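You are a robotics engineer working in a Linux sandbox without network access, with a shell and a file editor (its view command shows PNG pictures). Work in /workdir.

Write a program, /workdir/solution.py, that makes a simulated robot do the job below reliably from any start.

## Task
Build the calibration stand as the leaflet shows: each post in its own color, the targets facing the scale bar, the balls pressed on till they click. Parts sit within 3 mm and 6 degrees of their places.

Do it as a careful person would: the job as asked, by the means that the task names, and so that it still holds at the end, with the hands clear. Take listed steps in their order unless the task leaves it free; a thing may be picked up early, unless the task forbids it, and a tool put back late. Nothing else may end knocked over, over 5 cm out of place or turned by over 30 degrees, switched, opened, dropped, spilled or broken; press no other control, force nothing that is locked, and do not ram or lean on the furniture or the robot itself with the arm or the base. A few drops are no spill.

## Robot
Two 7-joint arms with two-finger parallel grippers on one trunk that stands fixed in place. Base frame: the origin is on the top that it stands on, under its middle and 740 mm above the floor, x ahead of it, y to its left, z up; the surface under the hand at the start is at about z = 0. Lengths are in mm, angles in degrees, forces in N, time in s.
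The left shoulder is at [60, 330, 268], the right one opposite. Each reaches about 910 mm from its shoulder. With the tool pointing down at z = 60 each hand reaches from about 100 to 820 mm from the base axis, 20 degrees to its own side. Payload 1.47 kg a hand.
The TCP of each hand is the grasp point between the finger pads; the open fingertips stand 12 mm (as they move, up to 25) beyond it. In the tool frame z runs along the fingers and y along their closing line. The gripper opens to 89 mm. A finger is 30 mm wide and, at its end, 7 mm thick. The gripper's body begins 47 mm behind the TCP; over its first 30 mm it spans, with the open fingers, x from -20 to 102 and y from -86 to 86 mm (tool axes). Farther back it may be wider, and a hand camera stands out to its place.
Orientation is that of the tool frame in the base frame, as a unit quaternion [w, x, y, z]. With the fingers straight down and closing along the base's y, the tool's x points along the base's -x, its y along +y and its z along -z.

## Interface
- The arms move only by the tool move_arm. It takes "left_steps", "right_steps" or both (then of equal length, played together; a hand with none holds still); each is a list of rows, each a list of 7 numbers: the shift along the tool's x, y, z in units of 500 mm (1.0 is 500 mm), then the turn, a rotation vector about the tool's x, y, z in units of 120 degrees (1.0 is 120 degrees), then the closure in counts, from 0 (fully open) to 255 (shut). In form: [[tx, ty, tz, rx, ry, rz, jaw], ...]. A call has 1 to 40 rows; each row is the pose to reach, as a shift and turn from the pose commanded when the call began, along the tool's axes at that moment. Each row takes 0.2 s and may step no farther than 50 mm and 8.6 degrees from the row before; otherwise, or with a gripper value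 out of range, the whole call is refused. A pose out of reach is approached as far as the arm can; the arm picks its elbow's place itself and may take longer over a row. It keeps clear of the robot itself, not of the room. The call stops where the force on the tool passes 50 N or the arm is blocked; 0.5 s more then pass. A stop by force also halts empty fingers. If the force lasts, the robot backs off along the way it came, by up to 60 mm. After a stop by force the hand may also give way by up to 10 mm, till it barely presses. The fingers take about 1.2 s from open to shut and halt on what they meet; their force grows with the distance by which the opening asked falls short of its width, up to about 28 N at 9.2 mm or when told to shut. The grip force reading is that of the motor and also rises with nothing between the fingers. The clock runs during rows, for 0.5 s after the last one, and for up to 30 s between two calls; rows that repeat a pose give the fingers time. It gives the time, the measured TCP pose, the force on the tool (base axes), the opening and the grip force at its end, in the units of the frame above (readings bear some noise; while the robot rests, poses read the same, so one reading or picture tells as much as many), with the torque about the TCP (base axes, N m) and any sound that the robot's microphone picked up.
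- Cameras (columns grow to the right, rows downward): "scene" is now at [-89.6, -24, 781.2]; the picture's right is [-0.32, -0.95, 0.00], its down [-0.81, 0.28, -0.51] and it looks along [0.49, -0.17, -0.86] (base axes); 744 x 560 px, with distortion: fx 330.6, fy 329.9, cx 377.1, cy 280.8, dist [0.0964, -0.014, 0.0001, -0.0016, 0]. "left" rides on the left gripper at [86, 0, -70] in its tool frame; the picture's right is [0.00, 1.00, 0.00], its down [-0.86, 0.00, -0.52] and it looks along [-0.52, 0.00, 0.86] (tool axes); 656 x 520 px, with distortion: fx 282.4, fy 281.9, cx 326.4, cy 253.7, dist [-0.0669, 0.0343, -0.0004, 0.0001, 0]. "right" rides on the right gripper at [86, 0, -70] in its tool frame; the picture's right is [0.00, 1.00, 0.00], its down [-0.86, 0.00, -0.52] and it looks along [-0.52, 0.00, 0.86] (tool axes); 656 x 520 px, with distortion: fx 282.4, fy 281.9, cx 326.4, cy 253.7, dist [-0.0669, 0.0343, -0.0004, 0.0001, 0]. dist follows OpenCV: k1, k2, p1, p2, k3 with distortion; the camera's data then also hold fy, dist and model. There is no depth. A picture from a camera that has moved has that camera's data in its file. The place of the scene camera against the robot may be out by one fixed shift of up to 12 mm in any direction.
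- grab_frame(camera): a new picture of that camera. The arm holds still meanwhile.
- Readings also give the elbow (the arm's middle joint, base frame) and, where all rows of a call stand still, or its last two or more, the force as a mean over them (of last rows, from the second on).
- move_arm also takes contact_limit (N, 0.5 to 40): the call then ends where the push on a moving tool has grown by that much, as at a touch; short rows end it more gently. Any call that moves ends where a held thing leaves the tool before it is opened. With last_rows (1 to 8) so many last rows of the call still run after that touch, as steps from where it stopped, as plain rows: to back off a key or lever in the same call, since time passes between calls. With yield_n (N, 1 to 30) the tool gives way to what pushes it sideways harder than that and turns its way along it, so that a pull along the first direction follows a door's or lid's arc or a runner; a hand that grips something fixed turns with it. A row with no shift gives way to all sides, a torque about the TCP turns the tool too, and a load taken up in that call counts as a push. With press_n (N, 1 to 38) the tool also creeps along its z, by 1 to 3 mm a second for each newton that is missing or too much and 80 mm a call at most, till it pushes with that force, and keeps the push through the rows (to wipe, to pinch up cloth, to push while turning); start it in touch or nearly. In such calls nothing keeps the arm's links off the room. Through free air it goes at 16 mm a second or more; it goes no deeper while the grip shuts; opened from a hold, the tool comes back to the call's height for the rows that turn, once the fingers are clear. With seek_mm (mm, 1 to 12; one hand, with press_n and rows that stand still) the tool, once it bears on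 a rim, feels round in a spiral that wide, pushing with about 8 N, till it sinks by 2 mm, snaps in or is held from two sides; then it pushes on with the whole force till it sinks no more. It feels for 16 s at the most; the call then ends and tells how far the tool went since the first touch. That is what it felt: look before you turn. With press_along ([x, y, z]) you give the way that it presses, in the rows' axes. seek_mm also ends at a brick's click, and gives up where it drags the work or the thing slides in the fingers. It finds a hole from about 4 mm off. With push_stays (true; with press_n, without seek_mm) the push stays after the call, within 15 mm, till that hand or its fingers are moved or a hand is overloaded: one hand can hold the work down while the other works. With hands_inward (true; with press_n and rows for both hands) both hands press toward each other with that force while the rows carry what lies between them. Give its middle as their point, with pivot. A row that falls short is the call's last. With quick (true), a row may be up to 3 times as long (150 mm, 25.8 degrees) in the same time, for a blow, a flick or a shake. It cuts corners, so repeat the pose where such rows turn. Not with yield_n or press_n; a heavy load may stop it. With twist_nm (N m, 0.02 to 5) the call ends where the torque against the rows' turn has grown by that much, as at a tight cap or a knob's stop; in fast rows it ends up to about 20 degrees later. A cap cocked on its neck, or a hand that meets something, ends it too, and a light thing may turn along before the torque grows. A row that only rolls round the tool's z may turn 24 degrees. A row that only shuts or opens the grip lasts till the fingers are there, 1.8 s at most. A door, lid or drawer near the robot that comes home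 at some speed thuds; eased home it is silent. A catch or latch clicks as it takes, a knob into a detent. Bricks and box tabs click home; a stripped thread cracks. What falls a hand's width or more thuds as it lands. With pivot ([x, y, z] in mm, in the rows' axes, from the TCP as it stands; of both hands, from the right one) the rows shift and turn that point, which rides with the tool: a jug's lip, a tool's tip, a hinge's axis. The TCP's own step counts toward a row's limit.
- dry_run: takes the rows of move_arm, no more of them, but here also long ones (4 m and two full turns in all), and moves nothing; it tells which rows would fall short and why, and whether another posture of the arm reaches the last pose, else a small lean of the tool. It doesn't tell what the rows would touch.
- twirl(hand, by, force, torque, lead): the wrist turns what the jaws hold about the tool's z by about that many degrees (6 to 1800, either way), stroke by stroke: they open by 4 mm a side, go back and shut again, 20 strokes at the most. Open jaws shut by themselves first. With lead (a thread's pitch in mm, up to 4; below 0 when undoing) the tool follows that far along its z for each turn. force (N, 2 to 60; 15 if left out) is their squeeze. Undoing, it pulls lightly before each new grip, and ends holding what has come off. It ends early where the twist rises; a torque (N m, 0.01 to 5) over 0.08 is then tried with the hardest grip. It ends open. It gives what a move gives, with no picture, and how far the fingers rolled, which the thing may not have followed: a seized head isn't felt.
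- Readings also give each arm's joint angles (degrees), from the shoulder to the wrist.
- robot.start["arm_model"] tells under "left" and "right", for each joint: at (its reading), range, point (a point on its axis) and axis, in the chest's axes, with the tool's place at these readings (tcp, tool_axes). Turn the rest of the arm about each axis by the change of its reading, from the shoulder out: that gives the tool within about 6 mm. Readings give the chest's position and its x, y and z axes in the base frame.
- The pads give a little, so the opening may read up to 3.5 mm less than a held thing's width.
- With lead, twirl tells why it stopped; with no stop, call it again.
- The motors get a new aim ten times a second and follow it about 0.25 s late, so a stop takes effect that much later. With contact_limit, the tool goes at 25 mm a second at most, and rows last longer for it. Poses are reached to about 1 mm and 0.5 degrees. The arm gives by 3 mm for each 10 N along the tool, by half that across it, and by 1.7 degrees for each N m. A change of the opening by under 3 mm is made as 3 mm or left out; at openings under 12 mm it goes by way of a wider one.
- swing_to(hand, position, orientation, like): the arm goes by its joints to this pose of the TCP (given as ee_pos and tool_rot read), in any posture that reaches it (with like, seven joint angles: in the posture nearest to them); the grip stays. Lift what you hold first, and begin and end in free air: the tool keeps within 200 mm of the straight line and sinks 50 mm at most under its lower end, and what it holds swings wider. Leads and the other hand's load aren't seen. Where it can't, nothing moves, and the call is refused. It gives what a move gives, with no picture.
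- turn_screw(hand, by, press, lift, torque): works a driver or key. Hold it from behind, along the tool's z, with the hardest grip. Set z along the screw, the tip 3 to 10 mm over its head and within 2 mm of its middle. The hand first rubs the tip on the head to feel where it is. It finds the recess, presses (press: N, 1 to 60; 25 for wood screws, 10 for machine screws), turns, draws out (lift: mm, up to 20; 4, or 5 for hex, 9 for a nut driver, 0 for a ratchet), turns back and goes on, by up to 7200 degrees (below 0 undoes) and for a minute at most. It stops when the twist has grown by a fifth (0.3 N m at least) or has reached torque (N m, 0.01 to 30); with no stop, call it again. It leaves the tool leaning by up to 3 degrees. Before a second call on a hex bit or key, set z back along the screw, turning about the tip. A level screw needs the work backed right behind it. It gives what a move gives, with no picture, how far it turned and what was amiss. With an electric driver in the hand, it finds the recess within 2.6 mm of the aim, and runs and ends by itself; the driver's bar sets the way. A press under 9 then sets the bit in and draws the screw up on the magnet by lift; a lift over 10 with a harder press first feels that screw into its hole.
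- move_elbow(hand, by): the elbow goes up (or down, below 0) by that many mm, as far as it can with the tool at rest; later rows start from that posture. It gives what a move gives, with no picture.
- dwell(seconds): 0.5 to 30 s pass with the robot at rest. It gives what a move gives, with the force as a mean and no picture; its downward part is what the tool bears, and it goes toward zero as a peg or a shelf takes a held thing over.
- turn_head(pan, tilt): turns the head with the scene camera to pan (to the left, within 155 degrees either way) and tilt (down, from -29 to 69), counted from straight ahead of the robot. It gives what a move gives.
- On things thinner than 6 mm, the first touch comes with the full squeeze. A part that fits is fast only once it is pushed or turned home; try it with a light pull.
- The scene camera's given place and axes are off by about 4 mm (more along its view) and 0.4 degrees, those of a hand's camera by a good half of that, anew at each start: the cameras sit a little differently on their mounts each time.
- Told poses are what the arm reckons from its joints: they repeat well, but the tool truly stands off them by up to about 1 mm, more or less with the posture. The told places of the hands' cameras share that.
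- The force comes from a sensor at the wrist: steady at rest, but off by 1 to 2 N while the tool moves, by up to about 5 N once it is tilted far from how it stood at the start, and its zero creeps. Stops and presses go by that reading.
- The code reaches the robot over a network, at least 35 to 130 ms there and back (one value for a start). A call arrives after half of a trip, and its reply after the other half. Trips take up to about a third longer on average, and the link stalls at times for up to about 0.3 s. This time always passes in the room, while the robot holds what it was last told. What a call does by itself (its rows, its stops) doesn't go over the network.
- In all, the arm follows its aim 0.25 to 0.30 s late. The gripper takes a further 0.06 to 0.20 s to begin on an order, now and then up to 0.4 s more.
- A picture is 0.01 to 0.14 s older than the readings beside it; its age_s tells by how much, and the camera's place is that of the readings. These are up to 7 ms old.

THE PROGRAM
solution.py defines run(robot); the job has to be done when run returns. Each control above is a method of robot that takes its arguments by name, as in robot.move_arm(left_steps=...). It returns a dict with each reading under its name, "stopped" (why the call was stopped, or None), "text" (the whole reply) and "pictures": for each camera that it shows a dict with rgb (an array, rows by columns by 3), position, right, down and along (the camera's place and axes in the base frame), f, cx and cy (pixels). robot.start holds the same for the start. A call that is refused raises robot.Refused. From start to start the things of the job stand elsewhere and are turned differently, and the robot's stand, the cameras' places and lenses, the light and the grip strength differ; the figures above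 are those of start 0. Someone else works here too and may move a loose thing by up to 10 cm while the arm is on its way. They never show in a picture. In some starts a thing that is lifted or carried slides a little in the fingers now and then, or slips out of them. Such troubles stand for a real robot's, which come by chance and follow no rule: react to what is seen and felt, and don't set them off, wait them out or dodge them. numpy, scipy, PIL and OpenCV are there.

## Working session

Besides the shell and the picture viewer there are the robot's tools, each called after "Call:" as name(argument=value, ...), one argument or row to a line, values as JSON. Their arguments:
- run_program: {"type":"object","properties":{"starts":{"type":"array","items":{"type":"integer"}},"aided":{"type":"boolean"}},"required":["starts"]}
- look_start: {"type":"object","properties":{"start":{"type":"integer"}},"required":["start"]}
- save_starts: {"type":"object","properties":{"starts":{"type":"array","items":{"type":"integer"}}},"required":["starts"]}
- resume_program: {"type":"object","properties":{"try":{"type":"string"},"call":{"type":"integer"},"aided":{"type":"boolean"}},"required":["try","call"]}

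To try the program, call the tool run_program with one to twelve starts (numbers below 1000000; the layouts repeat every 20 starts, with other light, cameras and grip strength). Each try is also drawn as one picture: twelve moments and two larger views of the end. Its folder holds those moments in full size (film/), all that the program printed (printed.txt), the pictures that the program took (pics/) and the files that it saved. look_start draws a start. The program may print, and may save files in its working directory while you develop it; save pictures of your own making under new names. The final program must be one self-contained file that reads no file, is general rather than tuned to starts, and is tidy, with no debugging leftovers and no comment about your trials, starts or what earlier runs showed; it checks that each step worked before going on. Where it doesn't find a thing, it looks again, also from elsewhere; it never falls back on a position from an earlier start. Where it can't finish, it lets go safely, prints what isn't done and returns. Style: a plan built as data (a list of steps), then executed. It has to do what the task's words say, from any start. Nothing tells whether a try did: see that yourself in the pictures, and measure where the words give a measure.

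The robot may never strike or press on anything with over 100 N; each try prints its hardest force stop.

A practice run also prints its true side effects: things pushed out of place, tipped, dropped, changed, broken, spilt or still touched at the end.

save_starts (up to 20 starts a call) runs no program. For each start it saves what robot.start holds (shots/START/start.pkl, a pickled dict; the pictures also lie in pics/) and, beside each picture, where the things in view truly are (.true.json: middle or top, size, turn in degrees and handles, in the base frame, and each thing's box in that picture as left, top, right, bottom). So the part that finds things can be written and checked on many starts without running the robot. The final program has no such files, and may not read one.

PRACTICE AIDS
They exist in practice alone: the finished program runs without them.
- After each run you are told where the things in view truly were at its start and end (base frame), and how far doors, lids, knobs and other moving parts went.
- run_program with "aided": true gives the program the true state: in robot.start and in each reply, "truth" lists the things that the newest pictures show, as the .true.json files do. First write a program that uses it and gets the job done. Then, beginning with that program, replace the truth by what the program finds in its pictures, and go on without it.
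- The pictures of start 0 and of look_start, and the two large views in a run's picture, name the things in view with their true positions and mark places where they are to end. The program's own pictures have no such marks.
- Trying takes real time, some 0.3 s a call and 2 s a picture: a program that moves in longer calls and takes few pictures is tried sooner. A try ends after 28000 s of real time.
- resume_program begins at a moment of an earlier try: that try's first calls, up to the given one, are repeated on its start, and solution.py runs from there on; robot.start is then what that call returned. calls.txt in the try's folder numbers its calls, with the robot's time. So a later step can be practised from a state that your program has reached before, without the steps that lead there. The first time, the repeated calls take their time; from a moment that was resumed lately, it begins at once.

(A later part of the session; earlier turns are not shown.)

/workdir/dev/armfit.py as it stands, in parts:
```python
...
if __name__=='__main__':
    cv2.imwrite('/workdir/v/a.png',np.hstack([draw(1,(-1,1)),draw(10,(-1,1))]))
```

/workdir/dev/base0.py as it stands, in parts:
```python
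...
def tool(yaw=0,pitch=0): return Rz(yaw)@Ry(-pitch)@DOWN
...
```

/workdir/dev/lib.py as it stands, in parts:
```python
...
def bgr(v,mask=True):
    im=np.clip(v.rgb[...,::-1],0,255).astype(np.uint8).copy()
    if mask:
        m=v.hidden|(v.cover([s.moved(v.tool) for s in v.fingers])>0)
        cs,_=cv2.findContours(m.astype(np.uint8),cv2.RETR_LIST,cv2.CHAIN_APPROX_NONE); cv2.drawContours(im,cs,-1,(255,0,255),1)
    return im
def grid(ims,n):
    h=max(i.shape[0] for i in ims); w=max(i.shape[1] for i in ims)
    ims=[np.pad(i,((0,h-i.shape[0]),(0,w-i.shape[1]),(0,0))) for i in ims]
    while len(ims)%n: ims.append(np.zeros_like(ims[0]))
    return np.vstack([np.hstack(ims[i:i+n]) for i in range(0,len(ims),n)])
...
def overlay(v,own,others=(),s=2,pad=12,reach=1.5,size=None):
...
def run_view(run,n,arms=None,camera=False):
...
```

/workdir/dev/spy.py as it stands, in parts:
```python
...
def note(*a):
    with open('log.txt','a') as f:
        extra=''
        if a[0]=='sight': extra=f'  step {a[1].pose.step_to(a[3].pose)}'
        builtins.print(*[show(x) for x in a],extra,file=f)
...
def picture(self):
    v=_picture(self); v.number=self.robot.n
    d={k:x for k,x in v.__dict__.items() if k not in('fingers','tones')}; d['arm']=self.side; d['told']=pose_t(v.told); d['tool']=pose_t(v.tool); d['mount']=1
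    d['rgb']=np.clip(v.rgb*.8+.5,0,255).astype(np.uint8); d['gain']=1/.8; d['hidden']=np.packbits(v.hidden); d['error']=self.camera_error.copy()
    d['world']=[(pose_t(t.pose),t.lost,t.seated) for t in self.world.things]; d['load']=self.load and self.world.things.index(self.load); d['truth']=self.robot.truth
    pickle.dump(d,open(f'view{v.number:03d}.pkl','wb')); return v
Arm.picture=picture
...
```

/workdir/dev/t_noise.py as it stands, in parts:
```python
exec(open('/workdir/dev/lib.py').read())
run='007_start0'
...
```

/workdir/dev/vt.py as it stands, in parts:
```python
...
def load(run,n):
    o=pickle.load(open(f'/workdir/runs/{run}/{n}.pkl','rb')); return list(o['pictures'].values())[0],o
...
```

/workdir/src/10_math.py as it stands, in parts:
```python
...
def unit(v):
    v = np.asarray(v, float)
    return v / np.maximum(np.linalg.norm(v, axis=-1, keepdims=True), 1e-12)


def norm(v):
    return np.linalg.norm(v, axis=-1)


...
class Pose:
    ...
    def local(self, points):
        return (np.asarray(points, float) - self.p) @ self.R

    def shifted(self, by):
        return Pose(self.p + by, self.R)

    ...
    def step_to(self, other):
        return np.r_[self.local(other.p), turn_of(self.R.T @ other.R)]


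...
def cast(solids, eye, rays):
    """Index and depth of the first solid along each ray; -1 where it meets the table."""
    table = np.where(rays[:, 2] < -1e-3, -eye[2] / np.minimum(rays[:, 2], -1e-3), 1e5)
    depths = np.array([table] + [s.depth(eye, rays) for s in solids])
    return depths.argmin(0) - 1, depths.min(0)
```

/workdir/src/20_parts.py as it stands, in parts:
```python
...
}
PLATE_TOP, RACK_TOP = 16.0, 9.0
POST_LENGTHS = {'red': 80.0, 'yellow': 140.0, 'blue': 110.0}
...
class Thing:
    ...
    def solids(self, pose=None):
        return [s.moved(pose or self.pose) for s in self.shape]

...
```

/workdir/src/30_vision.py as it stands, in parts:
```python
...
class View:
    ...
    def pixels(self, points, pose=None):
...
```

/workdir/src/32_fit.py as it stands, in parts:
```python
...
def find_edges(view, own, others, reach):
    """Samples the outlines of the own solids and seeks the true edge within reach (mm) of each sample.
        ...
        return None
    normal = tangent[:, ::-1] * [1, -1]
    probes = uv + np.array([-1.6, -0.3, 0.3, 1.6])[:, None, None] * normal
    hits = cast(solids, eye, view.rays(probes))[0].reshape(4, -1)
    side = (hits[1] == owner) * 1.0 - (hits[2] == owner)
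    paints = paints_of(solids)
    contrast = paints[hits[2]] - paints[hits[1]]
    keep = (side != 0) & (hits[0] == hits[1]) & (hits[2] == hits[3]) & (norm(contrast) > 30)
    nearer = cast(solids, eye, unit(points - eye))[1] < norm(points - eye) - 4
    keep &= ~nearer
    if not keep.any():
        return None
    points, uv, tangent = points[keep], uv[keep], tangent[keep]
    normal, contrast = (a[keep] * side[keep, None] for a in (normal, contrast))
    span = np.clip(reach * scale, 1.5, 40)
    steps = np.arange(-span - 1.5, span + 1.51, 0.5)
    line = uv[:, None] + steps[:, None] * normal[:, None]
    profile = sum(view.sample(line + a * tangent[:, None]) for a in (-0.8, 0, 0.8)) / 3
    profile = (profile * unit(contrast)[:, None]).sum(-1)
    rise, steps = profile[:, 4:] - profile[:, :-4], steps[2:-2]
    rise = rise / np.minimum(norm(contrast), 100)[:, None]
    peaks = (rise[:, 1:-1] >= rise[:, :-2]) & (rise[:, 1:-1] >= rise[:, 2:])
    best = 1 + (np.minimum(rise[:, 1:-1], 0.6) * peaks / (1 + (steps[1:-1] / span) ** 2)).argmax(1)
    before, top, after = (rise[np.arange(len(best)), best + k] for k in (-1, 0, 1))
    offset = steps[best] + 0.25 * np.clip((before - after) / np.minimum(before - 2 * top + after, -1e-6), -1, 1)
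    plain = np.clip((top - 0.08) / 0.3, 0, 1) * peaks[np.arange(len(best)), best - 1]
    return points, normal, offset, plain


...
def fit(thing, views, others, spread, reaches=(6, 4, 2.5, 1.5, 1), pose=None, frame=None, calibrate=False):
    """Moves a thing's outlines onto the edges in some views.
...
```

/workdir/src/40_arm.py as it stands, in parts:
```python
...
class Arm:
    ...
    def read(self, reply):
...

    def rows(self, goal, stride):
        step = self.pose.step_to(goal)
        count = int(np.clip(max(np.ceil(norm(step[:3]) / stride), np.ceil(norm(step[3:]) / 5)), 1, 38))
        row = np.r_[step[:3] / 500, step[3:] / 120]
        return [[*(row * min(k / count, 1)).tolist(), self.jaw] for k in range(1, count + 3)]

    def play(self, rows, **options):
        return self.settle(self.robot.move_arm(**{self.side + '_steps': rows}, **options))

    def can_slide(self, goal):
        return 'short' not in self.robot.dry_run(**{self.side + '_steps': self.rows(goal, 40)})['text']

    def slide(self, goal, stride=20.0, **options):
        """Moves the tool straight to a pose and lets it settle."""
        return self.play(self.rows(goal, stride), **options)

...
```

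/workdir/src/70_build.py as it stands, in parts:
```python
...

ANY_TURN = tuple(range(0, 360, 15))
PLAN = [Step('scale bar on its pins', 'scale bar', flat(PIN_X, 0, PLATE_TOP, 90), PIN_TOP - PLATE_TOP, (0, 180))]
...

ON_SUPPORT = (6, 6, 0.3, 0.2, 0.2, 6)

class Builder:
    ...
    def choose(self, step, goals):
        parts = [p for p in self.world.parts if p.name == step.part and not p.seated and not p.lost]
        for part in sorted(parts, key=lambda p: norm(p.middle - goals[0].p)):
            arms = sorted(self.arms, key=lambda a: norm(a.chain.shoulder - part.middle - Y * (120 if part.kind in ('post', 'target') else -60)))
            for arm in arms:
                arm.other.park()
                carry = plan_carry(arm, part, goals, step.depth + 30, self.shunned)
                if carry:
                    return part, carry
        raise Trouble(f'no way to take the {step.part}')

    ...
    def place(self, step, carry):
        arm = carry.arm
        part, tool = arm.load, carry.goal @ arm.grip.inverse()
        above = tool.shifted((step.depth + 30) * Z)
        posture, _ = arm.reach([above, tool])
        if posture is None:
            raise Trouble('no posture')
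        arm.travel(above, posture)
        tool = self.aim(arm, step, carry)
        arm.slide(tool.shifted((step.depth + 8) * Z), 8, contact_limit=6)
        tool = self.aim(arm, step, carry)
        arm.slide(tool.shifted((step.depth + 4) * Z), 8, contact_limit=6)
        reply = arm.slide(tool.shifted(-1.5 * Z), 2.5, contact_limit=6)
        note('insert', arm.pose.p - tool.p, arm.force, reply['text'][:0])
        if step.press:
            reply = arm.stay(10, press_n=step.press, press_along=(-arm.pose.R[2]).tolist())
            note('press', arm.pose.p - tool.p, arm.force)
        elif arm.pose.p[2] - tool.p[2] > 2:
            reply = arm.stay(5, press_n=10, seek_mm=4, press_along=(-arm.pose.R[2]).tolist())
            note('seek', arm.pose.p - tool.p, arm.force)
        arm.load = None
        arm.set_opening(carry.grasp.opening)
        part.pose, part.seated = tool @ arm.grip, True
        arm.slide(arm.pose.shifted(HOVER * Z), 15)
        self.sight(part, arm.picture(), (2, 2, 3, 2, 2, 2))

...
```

```bash
cd /workdir && cat > dev/ov.py <<'E'
exec(open('/workdir/dev/lib.py').read())
# usage: ov.py run n:index ...   (index into world.things; 0 leaflet 1 plate 2 rack 3 strip 4 bar 5 red 6 yellow 7 blue 8,9 targets 10-12 balls; L = load; A = whole picture)
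run=sys.argv[1]; ims=[]; size=480
for a in sys.argv[2:]:
    n,i=a.split(':'); v=run_view(run,int(n))
    if i=='A':
        im=bgr(v,False)
        for t in v.w.things:
            if t.pose and not t.lost:
                f=find_edges(v,t.solids(),v.w.solids(t),1.5)
                if f:
                    for u,o,p in zip(v.pixels(f[0]).round().astype(int),f[2],f[3]): cv2.circle(im,tuple(map(int,u)),0,(0,255,0) if abs(o)<1.2 and p>.15 else (0,0,255),-1)
    elif i=='R': im=bgr(v,False)
    else:
        t=v.load if i=='L' else v.w.things[int(i)]
        m=fit(t,[v],v.w.solids(t),(1,1,1,1,1,1),(3,2,1))
        im=overlay(v,t.solids(m.pose),v.w.solids(t),size=size,pad=20)
    cv2.putText(im,a,(4,14),0,.5,(255,255,0),1); ims.append(im)
cv2.imwrite('/workdir/v/a.png',grid(ims,3 if ims[0].shape[1]>600 else 4))
E
python3 dev/ov.py 007_start0 148:5 152:L 132:L 110:L 171:10 176:L 220:L 88:L
```

```text
(no output)
```

View /workdir/v/a.png

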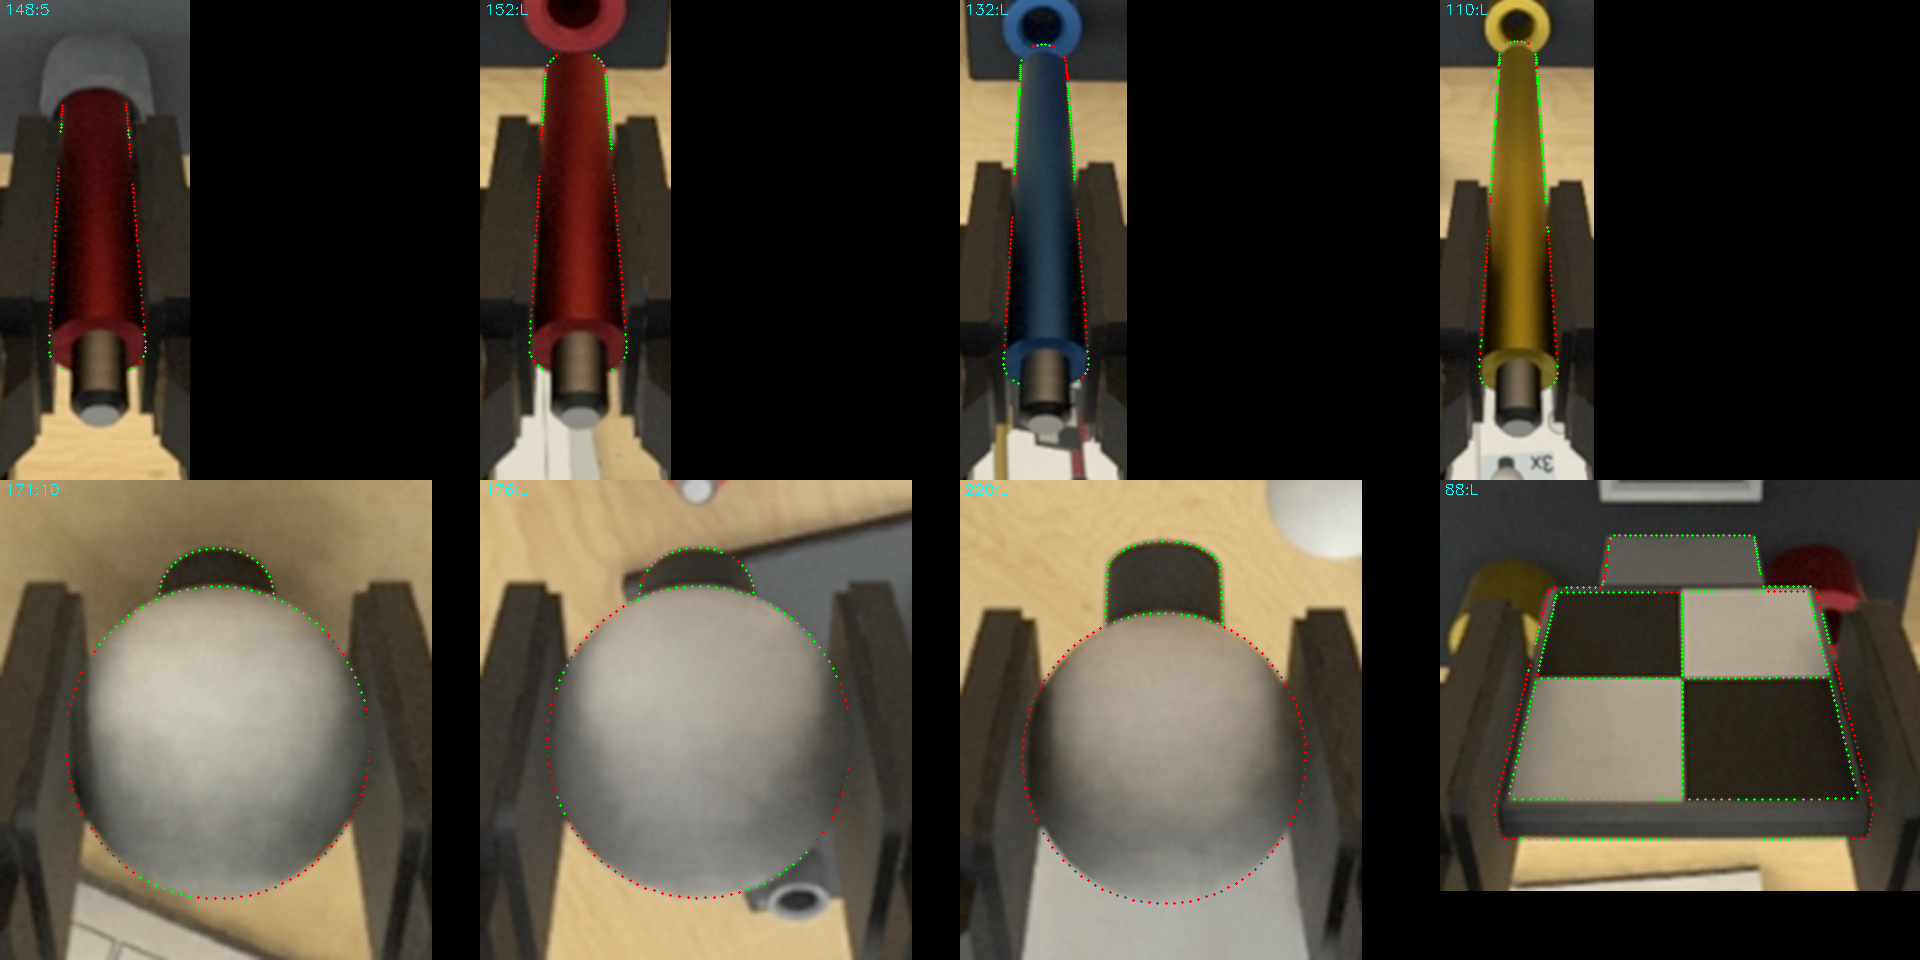

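```bash
cd /workdir && python3 - <<'E'
s=open('src/32_fit.py').read()
s=s.replace('''    nearer = cast(solids, eye, unit(points - eye))[1] < norm(points - eye) - 4
    keep &= ~nearer
''','''    keep &= cast(solids, eye, unit(points - eye))[1] > norm(points - eye) - 4
    keep &= ~np.array([s.paint == 'finger' for s in solids] + [False])[hits].any(0)
''')
s=s.replace('''    profile = (profile * unit(contrast)[:, None]).sum(-1)
    rise, steps = profile[:, 4:] - profile[:, :-4], steps[2:-2]
    rise = rise / np.minimum(norm(contrast), 100)[:, None]
''','''    change, steps = profile[:, 4:] - profile[:, :-4], steps[2:-2]
    rise = np.maximum((change * unit(contrast)[:, None]).sum(-1), 0.6 * norm(change))
    rise = rise / np.clip(norm(contrast), 50, 80)[:, None]
''')
open('src/32_fit.py','w').write(s)
s=open('src/20_parts.py').read()
s=s.replace("PLATE_TOP, RACK_TOP = 16.0, 9.0","PLATE_TOP, SEAT_HEIGHT, RACK_TOP = 16.0, 18.0, 9.0")
open('src/20_parts.py','w').write(s)
s=open('src/70_build.py').read()
a=s.index("ANY_TURN ="); b=s.index("ON_SUPPORT =")
s=s[:a]+s[a:b].replace('PLATE_TOP','SEAT_HEIGHT')+s[b:]
s=s.replace("step.depth + 30","step.depth + 50")
s=s.replace('''        arm.slide(tool.shifted((step.depth + 4) * Z), 8, contact_limit=6)
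        reply = arm.slide(tool.shifted(-1.5 * Z), 2.5, contact_limit=6)
''','''        reply = arm.slide(tool.shifted(-1.5 * Z), 2.5, via=[tool.shifted((step.depth + 6) * Z)] * 2, contact_limit=6)
''')
open('src/70_build.py','w').write(s)
s=open('src/40_arm.py').read()
a=s.index("    def rows(self"); b=s.index("    def play(")
s=s[:a]+'''    def rows(self, poses, stride):
        """Rows for move_arm that lead through some poses and rest at the last."""
        rows, here = [], np.zeros(6)
        for pose in poses:
            way = self.pose.step_to(pose) - here
            count = int(np.ceil(max(norm(way[:3]) / stride, norm(way[3:]) / 5, 1)))
            rows += [here + way * k / count for k in range(1, count + 1)]
            here = here + way
        if len(rows) > 38:
            return self.rows(poses, 1.3 * stride)
        return [[*(row / np.repeat([500, 120], 3)).tolist(), self.jaw] for row in rows + [here] * 2]

'''+s[b:]
s=s.replace("self.rows(goal, 40)","self.rows([goal], 40)").replace("def slide(self, goal, stride=20.0, **options)","def slide(self, goal, stride=20.0, via=(), **options)").replace("self.play(self.rows(goal, stride), **options)","self.play(self.rows([*via, goal], stride), **options)")
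open('src/40_arm.py','w').write(s)
s=open('dev/spy.py').read()
s=s.replace("    pickle.dump(d,open(","""    if self.load and self.robot.truth:
        T=self.robot.truth; T=T['things'] if isinstance(T,dict) else T
        t=min(T,key=lambda t:norm(np.array(t['centre'])-self.load.middle)+1000*(self.load.name.split()[-1] not in t['name']))
        note('   held truly',t['name'],self.pose.local(t['centre']),'tilt',t.get('tilt'),'yaw',t['yaw'])
    pickle.dump(d,open(""")
open('dev/spy.py','w').write(s)
E
./build.sh dev/spy.py dev/hook_aided.py
```

```text
1241 solution.py
```

Call:
run_program(
  starts=[7,8,11,13,14,15],
  aided=true,
)

```text
start 7: the program ran to its end; ended at 365 s after 218 calls; force stops 0; side effects: none; picture: runs/008_start7/film.png
truly, at the start (base frame, mm): blue post middle [380.0, 415.0, 64.0], turned -90.0 degrees; red post middle [380.0, 355.0, 49.0], turned -90.0 degrees; yellow post middle [380.0, 295.0, 79.0], turned -90.0 degrees; checkered target middle [310.0, 395.0, 43.0], turned -90.0 degrees; checkered target middle [310.0, 315.0, 43.0], turned -90.0 degrees; scale bar middle [252.0, -196.0, 6.0], turned 42.0 degrees; white ball middle [477.0, -91.0, 24.0], turned -162.0 degrees; white ball middle [475.0, -247.0, 24.0], turned 76.0 degrees; white ball middle [348.0, -315.0, 24.0], turned 134.0 degrees; leaflet middle [648.0, 150.0, 133.0], turned -85.0 degrees; calibration plate middle [325.0, 100.0, 20.0], turned -90.0 degrees; camera lens middle [690.0, 680.0, 40.0], turned -90.0 degrees
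truly, at the end (base frame, mm): blue post middle [360.0, 15.0, 73.0], turned -14.0 degrees; red post middle [360.0, 185.0, 58.0], turned -59.0 degrees; yellow post middle [365.0, 100.0, 88.0], turned 46.0 degrees; checkered target middle [317.0, 148.0, 52.0], turned -90.0 degrees; checkered target middle [317.0, 52.0, 52.0], turned -90.0 degrees; scale bar middle [277.0, 100.0, 24.0], turned 90.0 degrees; white ball middle [360.0, 185.0, 112.0], turned -162.0 degrees; white ball middle [360.0, 15.0, 142.0], turned -163.0 degrees; white ball middle [365.0, 100.0, 172.0], turned -150.0 degrees; calibration plate middle [325.0, 100.0, 20.0], turned -90.0 degrees; leaflet middle [648.0, 150.0, 133.0], turned -85.0 degrees

start 8: the program ran to its end; ended at 412 s after 251 calls; force stops 0; side effects: none; picture: runs/008_start8/film.png
truly, at the start (base frame, mm): blue post middle [380.0, 365.0, 64.0], turned -90.0 degrees; red post middle [380.0, 305.0, 49.0], turned -90.0 degrees; yellow post middle [380.0, 245.0, 79.0], turned -90.0 degrees; checkered target middle [310.0, 345.0, 43.0], turned -90.0 degrees; checkered target middle [310.0, 265.0, 43.0], turned -90.0 degrees; scale bar middle [119.0, -170.0, 6.0], turned -90.0 degrees; white ball middle [216.0, -305.0, 24.0], turned -75.0 degrees; white ball middle [268.0, -148.0, 24.0], turned 150.0 degrees; white ball middle [495.0, 22.0, 24.0], turned -179.0 degrees; calibration plate middle [325.0, 50.0, 20.0], turned -90.0 degrees; leaflet middle [672.0, 74.0, 133.0], turned -97.0 degrees; camera lens middle [690.0, 630.0, 40.0], turned -90.0 degrees
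truly, at the end (base frame, mm): blue post middle [360.0, -34.0, 73.0], turned -91.0 degrees; red post middle [359.0, 136.0, 58.0], turned -89.0 degrees; yellow post middle [364.0, 51.0, 88.0], turned 0.0 degrees; checkered target middle [317.0, 99.0, 52.0], turned -89.0 degrees; checkered target middle [317.0, 3.0, 52.0], turned -89.0 degrees; scale bar middle [276.0, 51.0, 24.0], turned -90.0 degrees; white ball middle [216.0, -305.0, 24.0], turned -75.0 degrees; white ball middle [364.0, 51.0, 172.0], turned -166.0 degrees; white ball middle [622.0, 350.0, 17.0], turned -44.0 degrees; calibration plate middle [325.0, 51.0, 20.0], turned -90.0 degrees; leaflet middle [672.0, 74.0, 133.0], turned -97.0 degrees
TROUBLE ball on the red post the ball is not where it was
TROUBLE ball on the red post the fingers missed the ball
TROUBLE ball on the red post the fingers missed the ball
TROUBLE ball on the blue post the fingers missed the ball

start 11: the program ran to its end; ended at 407 s after 213 calls; force stops 0; side effects: none; picture: runs/008_start11/film.png
truly, at the start (base frame, mm): blue post middle [330.0, 315.0, 64.0], turned -90.0 degrees; red post middle [330.0, 255.0, 49.0], turned -90.0 degrees; yellow post middle [330.0, 195.0, 79.0], turned -90.0 degrees; checkered target middle [260.0, 295.0, 43.0], turned -90.0 degrees; checkered target middle [260.0, 215.0, 43.0], turned -90.0 degrees; scale bar middle [125.0, -201.0, 6.0], turned -22.0 degrees; white ball middle [324.0, -335.0, 33.0], turned -19.0 degrees; white ball middle [244.0, -328.0, 24.0], turned -150.0 degrees; white ball middle [393.0, -92.0, 24.0], turned -162.0 degrees; leaflet middle [558.0, 53.0, 133.0], turned -83.0 degrees; calibration plate middle [275.0, 0.0,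 20.0], turned -90.0 degrees; camera lens middle [640.0, 580.0, 40.0], turned -90.0 degrees
truly, at the end (base frame, mm): blue post middle [310.0, -85.0, 73.0], turned 179.0 degrees; red post middle [310.0, 85.0, 58.0], turned -168.0 degrees; yellow post middle [315.0, 0.0, 88.0], turned -91.0 degrees; checkered target middle [267.0, 48.0, 52.0], turned -90.0 degrees; checkered target middle [267.0, -48.0, 52.0], turned -90.0 degrees; scale bar middle [125.0, -201.0, 6.0], turned -22.0 degrees; white ball middle [310.0, -85.0, 142.0], turned -5.0 degrees; white ball middle [315.0, 0.0, 172.0], turned 180.0 degrees; white ball middle [310.0, 85.0, 112.0], turned 15.0 degrees; calibration plate middle [275.0, 0.0, 20.0], turned -90.0 degrees; leaflet middle [558.0, 53.0, 133.0], turned -83.0 degrees
TROUBLE scale bar on its pins the right arm has no clear way
TROUBLE scale bar on its pins the right arm has no clear way
TROUBLE scale bar on its pins the right arm has no clear way

start 13: the program ran to its end; ended at 399 s after 219 calls; force stops 0; side effects: none; picture: runs/008_start13/film.png
truly, at the start (base frame, mm): blue post middle [330.0, 415.0, 64.0], turned -90.0 degrees; red post middle [330.0, 355.0, 49.0], turned -90.0 degrees; yellow post middle [330.0, 295.0, 79.0], turned -90.0 degrees; checkered target middle [260.0, 395.0, 43.0], turned -90.0 degrees; checkered target middle [260.0, 315.0, 43.0], turned -90.0 degrees; scale bar middle [335.0, -313.0, 6.0], turned 173.0 degrees; white ball middle [423.0, 161.0, 24.0], turned 87.0 degrees; white ball middle [149.0, -74.0, 24.0], turned 8.0 degrees; white ball middle [215.0, -65.0, 24.0], turned -84.0 degrees; leaflet middle [588.0, -20.0, 133.0], turned -84.0 degrees;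 calibration plate middle [275.0, 100.0, 20.0], turned -90.0 degrees
truly, at the end (base frame, mm): blue post middle [310.0, 15.0, 73.0], turned -34.0 degrees; red post middle [310.0, 185.0, 58.0], turned -77.0 degrees; yellow post middle [315.0, 100.0, 88.0], turned 16.0 degrees; checkered target middle [273.0, 151.0, 38.0], turned -95.0 degrees; checkered target middle [272.0, 53.0, 37.0], turned -91.0 degrees; scale bar middle [227.0, 100.0, 24.0], turned -90.0 degrees; white ball middle [310.0, 185.0, 112.0], turned 164.0 degrees; white ball middle [315.0, 100.0, 172.0], turned -18.0 degrees; white ball middle [310.0, 15.0, 142.0], turned -85.0 degrees; calibration plate middle [275.0, 100.0, 20.0], turned -90.0 degrees; leaflet middle [588.0, -20.0, 133.0], turned -84.0 degrees

start 14: the program ran to its end; ended at 527 s after 268 calls; force stops 0; side effects: none; picture: runs/008_start14/film.png
truly, at the start (base frame, mm): blue post middle [380.0, 315.0, 64.0], turned -90.0 degrees; red post middle [380.0, 255.0, 49.0], turned -90.0 degrees; yellow post middle [380.0, 195.0, 79.0], turned -90.0 degrees; checkered target middle [310.0, 295.0, 43.0], turned -90.0 degrees; checkered target middle [310.0, 215.0, 43.0], turned -90.0 degrees; scale bar middle [321.0, -244.0, 6.0], turned -75.0 degrees; white ball middle [189.0, -301.0, 24.0], turned 29.0 degrees; white ball middle [293.0, -393.0, 24.0], turned 49.0 degrees; white ball middle [532.0, -303.0, 24.0], turned 59.0 degrees; leaflet middle [614.0, 26.0, 133.0], turned -106.0 degrees; calibration plate middle [325.0, 0.0, 20.0], turned -90.0 degrees
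truly, at the end (base frame, mm): blue post middle [360.0, -85.0, 73.0], turned -46.0 degrees; red post middle [360.0, 85.0, 58.0], turned 13.0 degrees; yellow post middle [365.0, 0.0, 88.0], turned 59.0 degrees; checkered target middle [317.0, 48.0, 52.0], turned -90.0 degrees; checkered target middle [317.0, -48.0, 52.0], turned -90.0 degrees; scale bar middle [277.0, 0.0, 24.0], turned -90.0 degrees; white ball middle [441.0, 42.0, 17.0], turned 61.0 degrees; white ball middle [380.0, -50.0, 36.0], turned -107.0 degrees; white ball middle [360.0, 85.0, 112.0], turned -166.0 degrees; calibration plate middle [325.0, 0.0, 20.0], turned -90.0 degrees; leaflet middle [614.0, 26.0, 133.0], turned -106.0 degrees
TROUBLE ball on the red post the ball is not where it was
TROUBLE ball on the blue post the ball slipped out of the fingers
TROUBLE ball on the yellow post the fingers missed the ball
TROUBLE ball on the yellow post the fingers met something above the ball

start 15: the program ran to its end; ended at 417 s after 230 calls; force stops 0; side effects: none; picture: runs/008_start15/film.png
truly, at the start (base frame, mm): blue post middle [330.0, 265.0, 64.0], turned -90.0 degrees; red post middle [330.0, 205.0, 49.0], turned -90.0 degrees; yellow post middle [330.0, 145.0, 79.0], turned -90.0 degrees; checkered target middle [260.0, 245.0, 43.0], turned -90.0 degrees; checkered target middle [260.0, 165.0, 43.0], turned -90.0 degrees; scale bar middle [331.0, -470.0, 6.0], turned 26.0 degrees; white ball middle [423.0, -32.0, 24.0], turned 87.0 degrees; white ball middle [129.0, -187.0, 24.0], turned 110.0 degrees; white ball middle [396.0, -103.0, 24.0], turned 93.0 degrees; leaflet middle [594.0, -39.0, 133.0], turned -99.0 degrees; calibration plate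 middle [275.0, -50.0, 20.0], turned -90.0 degrees
truly, at the end (base frame, mm): blue post middle [310.0, -135.0, 73.0], turned -60.0 degrees; red post middle [310.0, 35.0, 58.0], turned 46.0 degrees; yellow post middle [339.0, -30.0, 25.0], turned -177.0 degrees; checkered target middle [267.0, -2.0, 52.0], turned -90.0 degrees; checkered target middle [267.0, -98.0, 52.0], turned -90.0 degrees; scale bar middle [227.0, -50.0, 24.0], turned 90.0 degrees; white ball middle [310.0, 35.0, 112.0], turned 123.0 degrees; white ball middle [292.0, 9.0, 40.0], turned -20.0 degrees; white ball middle [310.0, -135.0, 142.0], turned 108.0 degrees; calibration plate middle [275.0, -50.0, 20.0], turned -90.0 degrees; leaflet middle [594.0, -39.0, 133.0], turned -99.0 degrees
TROUBLE yellow post in its socket the yellow post slipped out of the fingers
TROUBLE yellow post in its socket the yellow post is not where it was
TROUBLE yellow post in its socket the yellow post is not where it was
```

```bash
cd /workdir; cat > dev/lg.sh <<'E'
#!/bin/bash
# lg.sh run pattern before after
grep -v "^truth0\|^\[{\|^{" /workdir/runs/$1/log.txt | grep -v dwell | grep -B${3:-10} -A${4:-3} -- "$2" | cut -c1-${5:-210}
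E
chmod +x dev/lg.sh; dev/lg.sh 008_start13 "carry target in the right" 0 46
```

```text
carry target in the right slot, facing the bar left [261.82 315.    69.55] z[-0.21  0.   -0.98] yaw0.0 [268.88  52.55  78.76] z[-0.21 -0.   -0.98] yaw0.3 2.4 
 [39] t73 swing_to l  [277.3, 100.5, 226.7] F [-0.3, -0.2, 0.2] op 88.8 0.0 off2  
 [42] t79 swing_to l  [285.7, 117.5, 150.4] F [-0.3, -0.2, 0.2] op 88.8 0.0 off1  
 [45] t87 swing_to l  [284.5, 82.2, 150.3] F [0.0, 0.0, -0.1] op 88.8 0.0 off1  
 [48] t91 swing_to l  [246.9, 53.5, 179.7] F [-0.5, 0.0, 0.0] op 88.8 0.1 off2  
calibrate left [275.8   99.57   0.2 ] z[0. 0. 1.] yaw-0.2 seen 2330 share 0.89 [-3.68 -2.07 -5.99 -0.23  0.02  0.16] 
 [51] t94 move_arm l  [247.0, 53.5, 179.7] F [-0.6, -0.1, 0.1] op 64.8 0.2   
 [52] t96 swing_to l  [246.7, 53.6, 249.8] F [-0.3, -0.1, -0.3] op 64.8 0.0 off2  
 [53] t99 swing_to l  [261.1, 315.5, 134.1] F [-0.4, 0.0, 0.4] op 64.8 0.1 off0  
sight target #55 [261.41 315.26   8.9 ] z[-0. -0.  1.] yaw-0.2 seen 124 share 0.83   step [ 1.41  0.26 -0.1   0.03 -0.01 -0.24]
 [57] t101 move_arm l  [263.1, 315.2, 114.8] F [-0.3, 0.0, 0.3] op 64.8 0.1   
 [58] t104 move_arm l {'contact_limit': 8} [263.3, 314.9, 69.0] F [0.0, -0.1, 0.4] op 64.8 0.0   
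 [59] t106 move_arm l  [264.3, 315.1, 69.3] F [-0.4, -0.1, 0.6] op 50.0 26.8   
sight target #60 [261.3  315.08   8.84] z[-0. -0.  1.] yaw1.3 seen 63 share 0.84   step [-0.11 -0.18 -0.05  0.02  0.    1.58]
 [61] t109 move_arm l  [263.6, 315.1, 134.4] F [0.0, -0.1, -0.4] op 50.0 27.0   
 [62] t110 swing_to l  [263.6, 315.3, 283.9] F [-0.4, -0.1, -0.3] op 50.0 27.3 off0  
 [63] t112 swing_to l  [269.3, 52.0, 142.4] F [0.0, 0.0, -0.1] op 50.0 27.1 off2  
   held truly checkered target [ 3.79 -0.66 30.58] tilt 1 yaw -91.0 
sight plate #65 [274.7   99.14   0.14] z[0. 0. 1.] yaw-0.6 seen 623 share 0.77   step [-1.1  -0.44 -0.06 -0.01 -0.   -0.41]
sight target #65 [271.28  52.19  83.08] z[-0.12  0.    0.99] yaw-0.2 seen 113 share 0.85   step [ 4.55 -0.16  0.83 -0.17 -6.58 -0.39]
 [66] t116 move_arm l {'contact_limit': 6} [272.2, 52.0, 99.4] F [-0.3, 0.0, 0.0] op 50.0 26.9   
   held truly checkered target [ 2.83  0.07 31.11] tilt 6 yaw -92.0 
sight plate #67 [274.45  99.75   0.03] z[0. 0. 1.] yaw-1.2 seen 679 share 0.54   step [-0.25  0.62 -0.11 -0.   -0.   -0.57]
sight target #67 [271.02  52.09  39.03] z[-0.12 -0.01  0.99] yaw-1.0 seen 119 share 0.86   step [ 3.99  0.25 -0.96  0.55 -6.77 -0.7 ]
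 [68] t120 move_arm l {'contact_limit': 6} [271.5, 52.0, 80.3] F [-0.5, 0.0, 1.0] op 50.0 27.1  STOP:  row 13 : the force on the tool changed by as much as was asked  
insert [-2.38 -0.17  2.46] [-0.5  0.   1. ]  
 [69] t137 move_arm l {'press_n': 10, 'seek_mm': 4} [275.4, 51.6, 78.1] F [0.4, 1.8, 5.8] op 50.0 27.7  the left tool went since the first touch: [3.4, -0.1, -2.1] 
seek [ 1.52 -0.57  0.26] [0.4 1.8 5.8] 
 [70] t139 move_arm l  [275.5, 51.6, 78.2] F [0.0, 0.0, 0.1] op 64.8 0.0   
 [71] t141 move_arm l  [273.7, 51.5, 140.5] F [-0.3, 0.1, -0.1] op 64.8 0.1   
sight target #72 [270.46  51.28  14.39] z[-0.05  0.01  1.  ] yaw-2.3 seen 141 share 0.28   step [ 5.02 -0.56 -3.66 -0.26 -2.87 -1.14]
carry target in the left slot, facing the bar left [261.82 395.    69.55] z[-0.21  0.   -0.98] yaw0.0 [269.27 147.9   78.56] z[-0.21  0.   -0.98] yaw-1.2 1.4 
 [73] t144 swing_to l  [261.6, 394.9, 284.5] F [-0.2, -0.2, -0.2] op 64.8 0.2 off0  
 [74] t145 swing_to l  [261.9, 395.4, 134.5] F [-0.1, -0.3, 0.1] op 64.8 0.1 off1  
sight target #76 [261.21 395.39   8.91] z[ 0. -0.  1.] yaw-0.2 seen 122 share 0.92   step [ 1.21  0.39 -0.09  0.02  0.03 -0.23]
 [78] t148 move_arm l  [262.7, 395.6, 114.1] F [-0.1, -0.4, 0.6] op 64.8 0.1   
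 [79] t150 move_arm l {'contact_limit': 8} [263.1, 395.2, 69.5] F [-0.4, -0.4, 0.2] op 64.8 0.0   
 [80] t152 move_arm l  [263.2, 395.2, 69.6] F [-0.1, -0.1, 0.3] op 50.0 27.4   
sight target #81 [261.17 394.99   8.84] z[ 0. -0.  1.] yaw-2.4 seen 79 share 0.85   step [-0.04 -0.4  -0.07  0.04  0.06 -2.22]
 [82] t155 move_arm l  [263.3, 394.9, 135.0] F [-0.1, -0.2, 0.0] op 50.0 27.2   
 [83] t157 swing_to l  [262.6, 394.6, 385.2] F [0.0, -0.3, -0.3] op 50.0 27.6 off0  
 [84] t158 swing_to l  [269.2, 148.4, 142.8] F [-0.2, -0.7, 0.0] op 50.0 27.5 off0  
   held truly checkered target [ 4.28 -0.25 32.62] tilt 0 yaw -89.0 
sight plate #86 [274.25 100.07   0.04] z[-0.  0.  1.] yaw-0.2 seen 571 share 0.66   step [-0.21  0.31  0.01 -0.   -0.    0.97]
sight target #86 [274.58 148.94  83.96] z[-0.16 -0.01  0.99] yaw-1.8 seen 137 share 0.84   step [ 6.85  0.49  1.9   0.54 -9.27 -0.7 ]
 [87] t163 move_arm l {'contact_limit': 6} [271.3, 148.2, 99.0] F [-0.2, -0.3, -0.1] op 50.0 27.2   
   held truly checkered target [ 3.84 -0.56 32.83] tilt 9 yaw -87.0 
```

```bash
cd /workdir && dev/lg.sh 008_start15 "slipped" 10 4 330; echo; dev/lg.sh 008_start14 "slipped" 12 4 330; echo;  dev/lg.sh 008_start14 "not where" 5 4 300;  echo; dev/lg.sh 008_start8 "not where" 5 16 300
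```

```text
 [93] t165 move_arm l  [269.0, -2.1, 143.0] F [0.1, 0.0, 0.0] op 30.0 0.0   
 [94] t167 swing_to l  [330.0, 145.1, 262.7] F [0.4, 0.3, 0.3] op 30.0 0.1 off1  
 [95] t168 swing_to l  [329.9, 145.1, 193.1] F [0.3, 0.1, 0.2] op 30.0 0.1 off1  
sight yellow post #97 [329.02 144.8    9.02] z[-0.  0.  1.] yaw0.0 seen 129 share 1.00   step [-0.98 -0.2   0.02 -0.03 -0.01  0.  ]
 [99] t171 move_arm l  [329.0, 145.1, 173.2] F [0.1, 0.2, 0.0] op 30.0 0.1   
 [100] t174 move_arm l {'contact_limit': 8} [329.3, 144.8, 127.7] F [0.3, -0.1, -0.1] op 30.0 0.1   
 [101] t176 move_arm l  [329.3, 144.7, 127.8] F [0.4, -0.2, 0.1] op 14.0 24.9   
sight yellow post #102 [329.1  144.78   9.05] z[0. 0. 1.] yaw-0.0 seen 108 share 0.99   step [ 0.08 -0.01  0.03 -0.07  0.03 -0.01]
 [103] t179 move_arm l  [329.0, 144.8, 192.7] F [0.1, 0.1, -0.5] op 14.0 25.2   
 [104] t180 swing_to l  [325.0, 13.5, 207.9] F [-4.8, -2.1, 0.1] op 0.0 19.9 off21 STOP: stopped : the held thing left the tool heard: thud 
TROUBLE the yellow post slipped out of the fingers 
 [105] t183 move_arm l  [328.5, 18.0, 208.1] F [0.0, 0.2, 0.0] op 79.5 0.0   
 [106] t184 move_arm l  [328.2, 18.4, 247.7] F [0.2, 0.1, -0.1] op 79.5 0.1   
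truth yellow post [339. -30.  16.] z[0. 0. 1.] yaw0.0 {'name': 'yellow post', 'centre': [339.0, -30.0, 25.0], 'size': [14.0, 14.0, 140.0], 'yaw': -177.0, 'tilt': 90, 'foot_top_z': [16.0, 34.0]} 
carry yellow post in its socket left [338.63 -31.4  134.81] z[ 0.05  0.2  -0.98] yaw-105.0 [312.86 -50.15 136.89] z[ 0.21 -0.   -0.98] yaw179.9 0.8 

 [184] t343 move_arm r  [360.1, 85.7, 174.2] F [-0.1, 0.2, 0.0] op 54.1 0.1   
sight ball #185 [359.83  83.59 117.52] z[-0. -0.  1.] yaw135.1 seen 90 share 0.99   step [-0.4   0.06  0.03 -0.3  -0.09  0.  ]
carry ball on the blue post right [ 295.   -394.15   39.84] z[-0.18  0.1  -0.98] yaw-30.0 [358.87 -88.29 158.41] z[ 0.05  0.2  -0.98] yaw-105.1 0.9 
 [186] t352 swing_to r  [360.2, 85.3, 244.1] F [-0.1, 0.2, -0.1] op 54.1 0.1 off1  
 [187] t354 swing_to r  [295.0, -394.2, 105.0] F [-0.3, 0.3, 0.1] op 54.1 0.1 off0  
sight ball #189 [ 292.4  -392.84   28.99] z[-0.  0.  1.] yaw0.0 seen 96 share 0.96   step [-0.6   0.16 -0.01 -0.01 -0.02  0.  ]
 [191] t357 move_arm r  [294.6, -394.5, 85.0] F [-0.2, 0.3, 0.2] op 54.1 0.0   
 [192] t360 move_arm r {'contact_limit': 8} [294.2, -393.6, 39.5] F [-0.3, 0.1, 0.1] op 54.1 0.0   
 [193] t362 move_arm r  [294.3, -393.6, 39.7] F [-0.4, 0.2, 0.6] op 36.8 28.0   
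sight ball #194 [ 292.53 -392.82   28.85] z[-0. -0.  1.] yaw0.0 seen 101 share 0.92   step [ 0.12  0.02 -0.15  0.05 -0.17  0.01]
 [195] t364 move_arm r  [294.5, -393.3, 105.2] F [-0.2, 0.1, -0.4] op 36.8 27.5   
 [196] t366 swing_to r  [309.2, -379.8, 111.5] F [-0.3, 0.2, 0.0] op 0.0 15.5 off116 STOP: stopped : the held thing left the tool  
TROUBLE the ball slipped out of the fingers 
 [197] t368 move_arm r  [307.7, -379.9, 110.8] F [-0.3, 0.2, 0.0] op 80.0 0.1   
 [198] t370 move_arm r  [308.2, -380.5, 151.2] F [-0.1, -0.1, 0.1] op 80.0 0.0   
truth ball [ 307. -385.   25.] z[0. 0. 1.] yaw0.0 {'name': 'white ball', 'centre': [307.0, -385.0, 20.0], 'size': [38.0, 38.0, 48.0], 'yaw': 87.0, 'tilt': 110, 'foot_top_z': [-13.0, 54.0]} 
carry ball on the blue post right [ 309.   -386.15   35.84] z[-0.18  0.1  -0.98] yaw-30.0 [358.32 -88.06 158.42] z[ 0.1   0.18 -0.98] yaw-120.1 0.8 

 [155] t279 swing_to l  [230.2, 620.3, 400.3] F [-0.2, 0.2, -0.3] op 29.7 0.0 off1  
carry ball on the red post right [ 193.35 -299.83   39.13] z[-0.39 -0.11 -0.91] yaw15.0 [364.21  86.68 127.8 ] z[-0.35 -0.21 -0.91] yaw30.1 4.3 
 [157] t299 move_arm r  [229.2, -620.5, 400.4] F [-0.3, 0.2, 0.1] op 54.5 0.1   
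 [158] t301 swing_to r  [193.2, -299.5, 103.2] F [0.1, -0.4, 0.2] op 54.5 0.1 off1  
sight ball #160 [ 187.02 -298.17   29.  ] z[-0. -0.  1.] yaw-0.0 seen 92 share 0.03   step [-1.98  2.83  0.    0.   -0.   -0.  ]
TROUBLE the ball is not where it was 
 [161] t304 move_arm r  [193.1, -299.6, 103.6] F [0.0, 0.0, 0.0] op 79.1 0.0   
 [162] t306 move_arm r  [193.2, -299.7, 144.0] F [-0.2, 0.2, 0.1] op 79.1 0.0   
truth ball [ 222. -390.   22.] z[0. 0. 1.] yaw0.0 {'name': 'white ball', 'centre': [222.0, -390.0, 17.0], 'size': [38.0, 38.0, 48.0], 'yaw': 11.0, 'tilt': 69, 'foot_top_z': [-17.0, 51.0]} 
carry ball on the red post right [ 532.   -303.     40.08] z[ 0.  0. -1.] yaw-150.0 [360.31  84.42 128.76] z[-0. -0. -1.] yaw-14.8 0.5 

carry ball on the red post right [495.    22.    40.08] z[ 0.  0. -1.] yaw180.0 [359.12 135.66 128.67] z[-0.  0. -1.] yaw179.9 0.4 
 [156] t284 move_arm r  [229.5, -620.3, 399.6] F [0.4, 0.6, -0.2] op 54.3 0.2   
 [157] t287 swing_to r  [357.1, -257.8, 471.9] F [0.2, 0.6, -0.2] op 54.3 0.1 off1  
 [158] t290 swing_to r  [494.8, 22.4, 104.7] F [0.4, 0.5, 0.0] op 54.3 0.1 off1  
sight ball #160 [491.2   27.83  28.99] z[-0. -0.  1.] yaw0.0 seen 77 share 0.00   step [-3.8   5.83 -0.01  0.   -0.    0.  ]
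TROUBLE the ball is not where it was 
 [161] t293 move_arm r  [494.7, 22.0, 104.8] F [0.3, 0.4, -0.3] op 80.3 0.1   
 [162] t295 move_arm r  [495.0, 22.1, 145.5] F [0.2, 0.6, -0.4] op 80.3 0.1   
truth ball [462. -42.  22.] z[0. 0. 1.] yaw0.0 {'name': 'white ball', 'centre': [462.0, -42.0, 17.0], 'size': [38.0, 38.0, 48.0], 'yaw': 169.0, 'tilt': 67, 'foot_top_z': [-15.0, 49.0]} 
carry ball on the red post right [462.   -42.    33.08] z[ 0.  0. -1.] yaw-165.0 [359.12 135.66 128.67] z[-0.  0. -1.] yaw-165.1 0.2 
 [165] t297 move_arm r  [494.9, 22.1, 145.3] F [0.3, 0.7, -0.5] op 54.3 0.0   
 [166] t298 swing_to r  [461.7, -42.2, 97.8] F [0.2, 0.3, -0.5] op 54.3 0.0 off1  
sight ball #168 [458.69 -46.63  21.75] z[ 0. -0.  1.] yaw0.0 seen 80 share 1.00   step [-3.31 -4.63 -0.25  0.    0.    0.  ]
 [170] t301 move_arm r  [458.4, -46.5, 78.2] F [0.4, 0.6, -0.2] op 54.3 0.1   
 [171] t304 move_arm r {'contact_limit': 8} [458.7, -46.5, 32.9] F [0.5, 0.9, -0.3] op 54.3 0.2   
 [172] t306 move_arm r  [458.6, -46.3, 33.2] F [0.4, 0.6, -0.1] op 46.8 27.3   
sight ball #173 [459.77 -50.84  20.7 ] z[0. 0. 1.] yaw0.0 seen 87 share 0.97   step [ 1.07 -4.21 -1.05 -0.    0.   -0.  ]
 [174] t307 move_arm r  [458.6, -46.4, 33.1] F [0.4, 0.6, -0.3] op 54.3 0.1   
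 [175] t309 move_arm r  [461.4, -42.2, 97.6] F [0.1, 0.6, -0.4] op 54.3 0.0   
TROUBLE the fingers missed the ball 
 [176] t311 move_arm r  [461.5, -42.2, 97.6] F [0.2, 0.5, -0.5] op 80.3 0.0   
 [177] t312 move_arm r  [461.8, -41.8, 137.6] F [0.3, 0.7, -0.5] op 80.3 0.0   
```

```bash
cd /workdir && python3 dev/ov.py 008_start13 55:A 60:A 65:A 67:A 72:A 86:A
```

```text
(no output)
```

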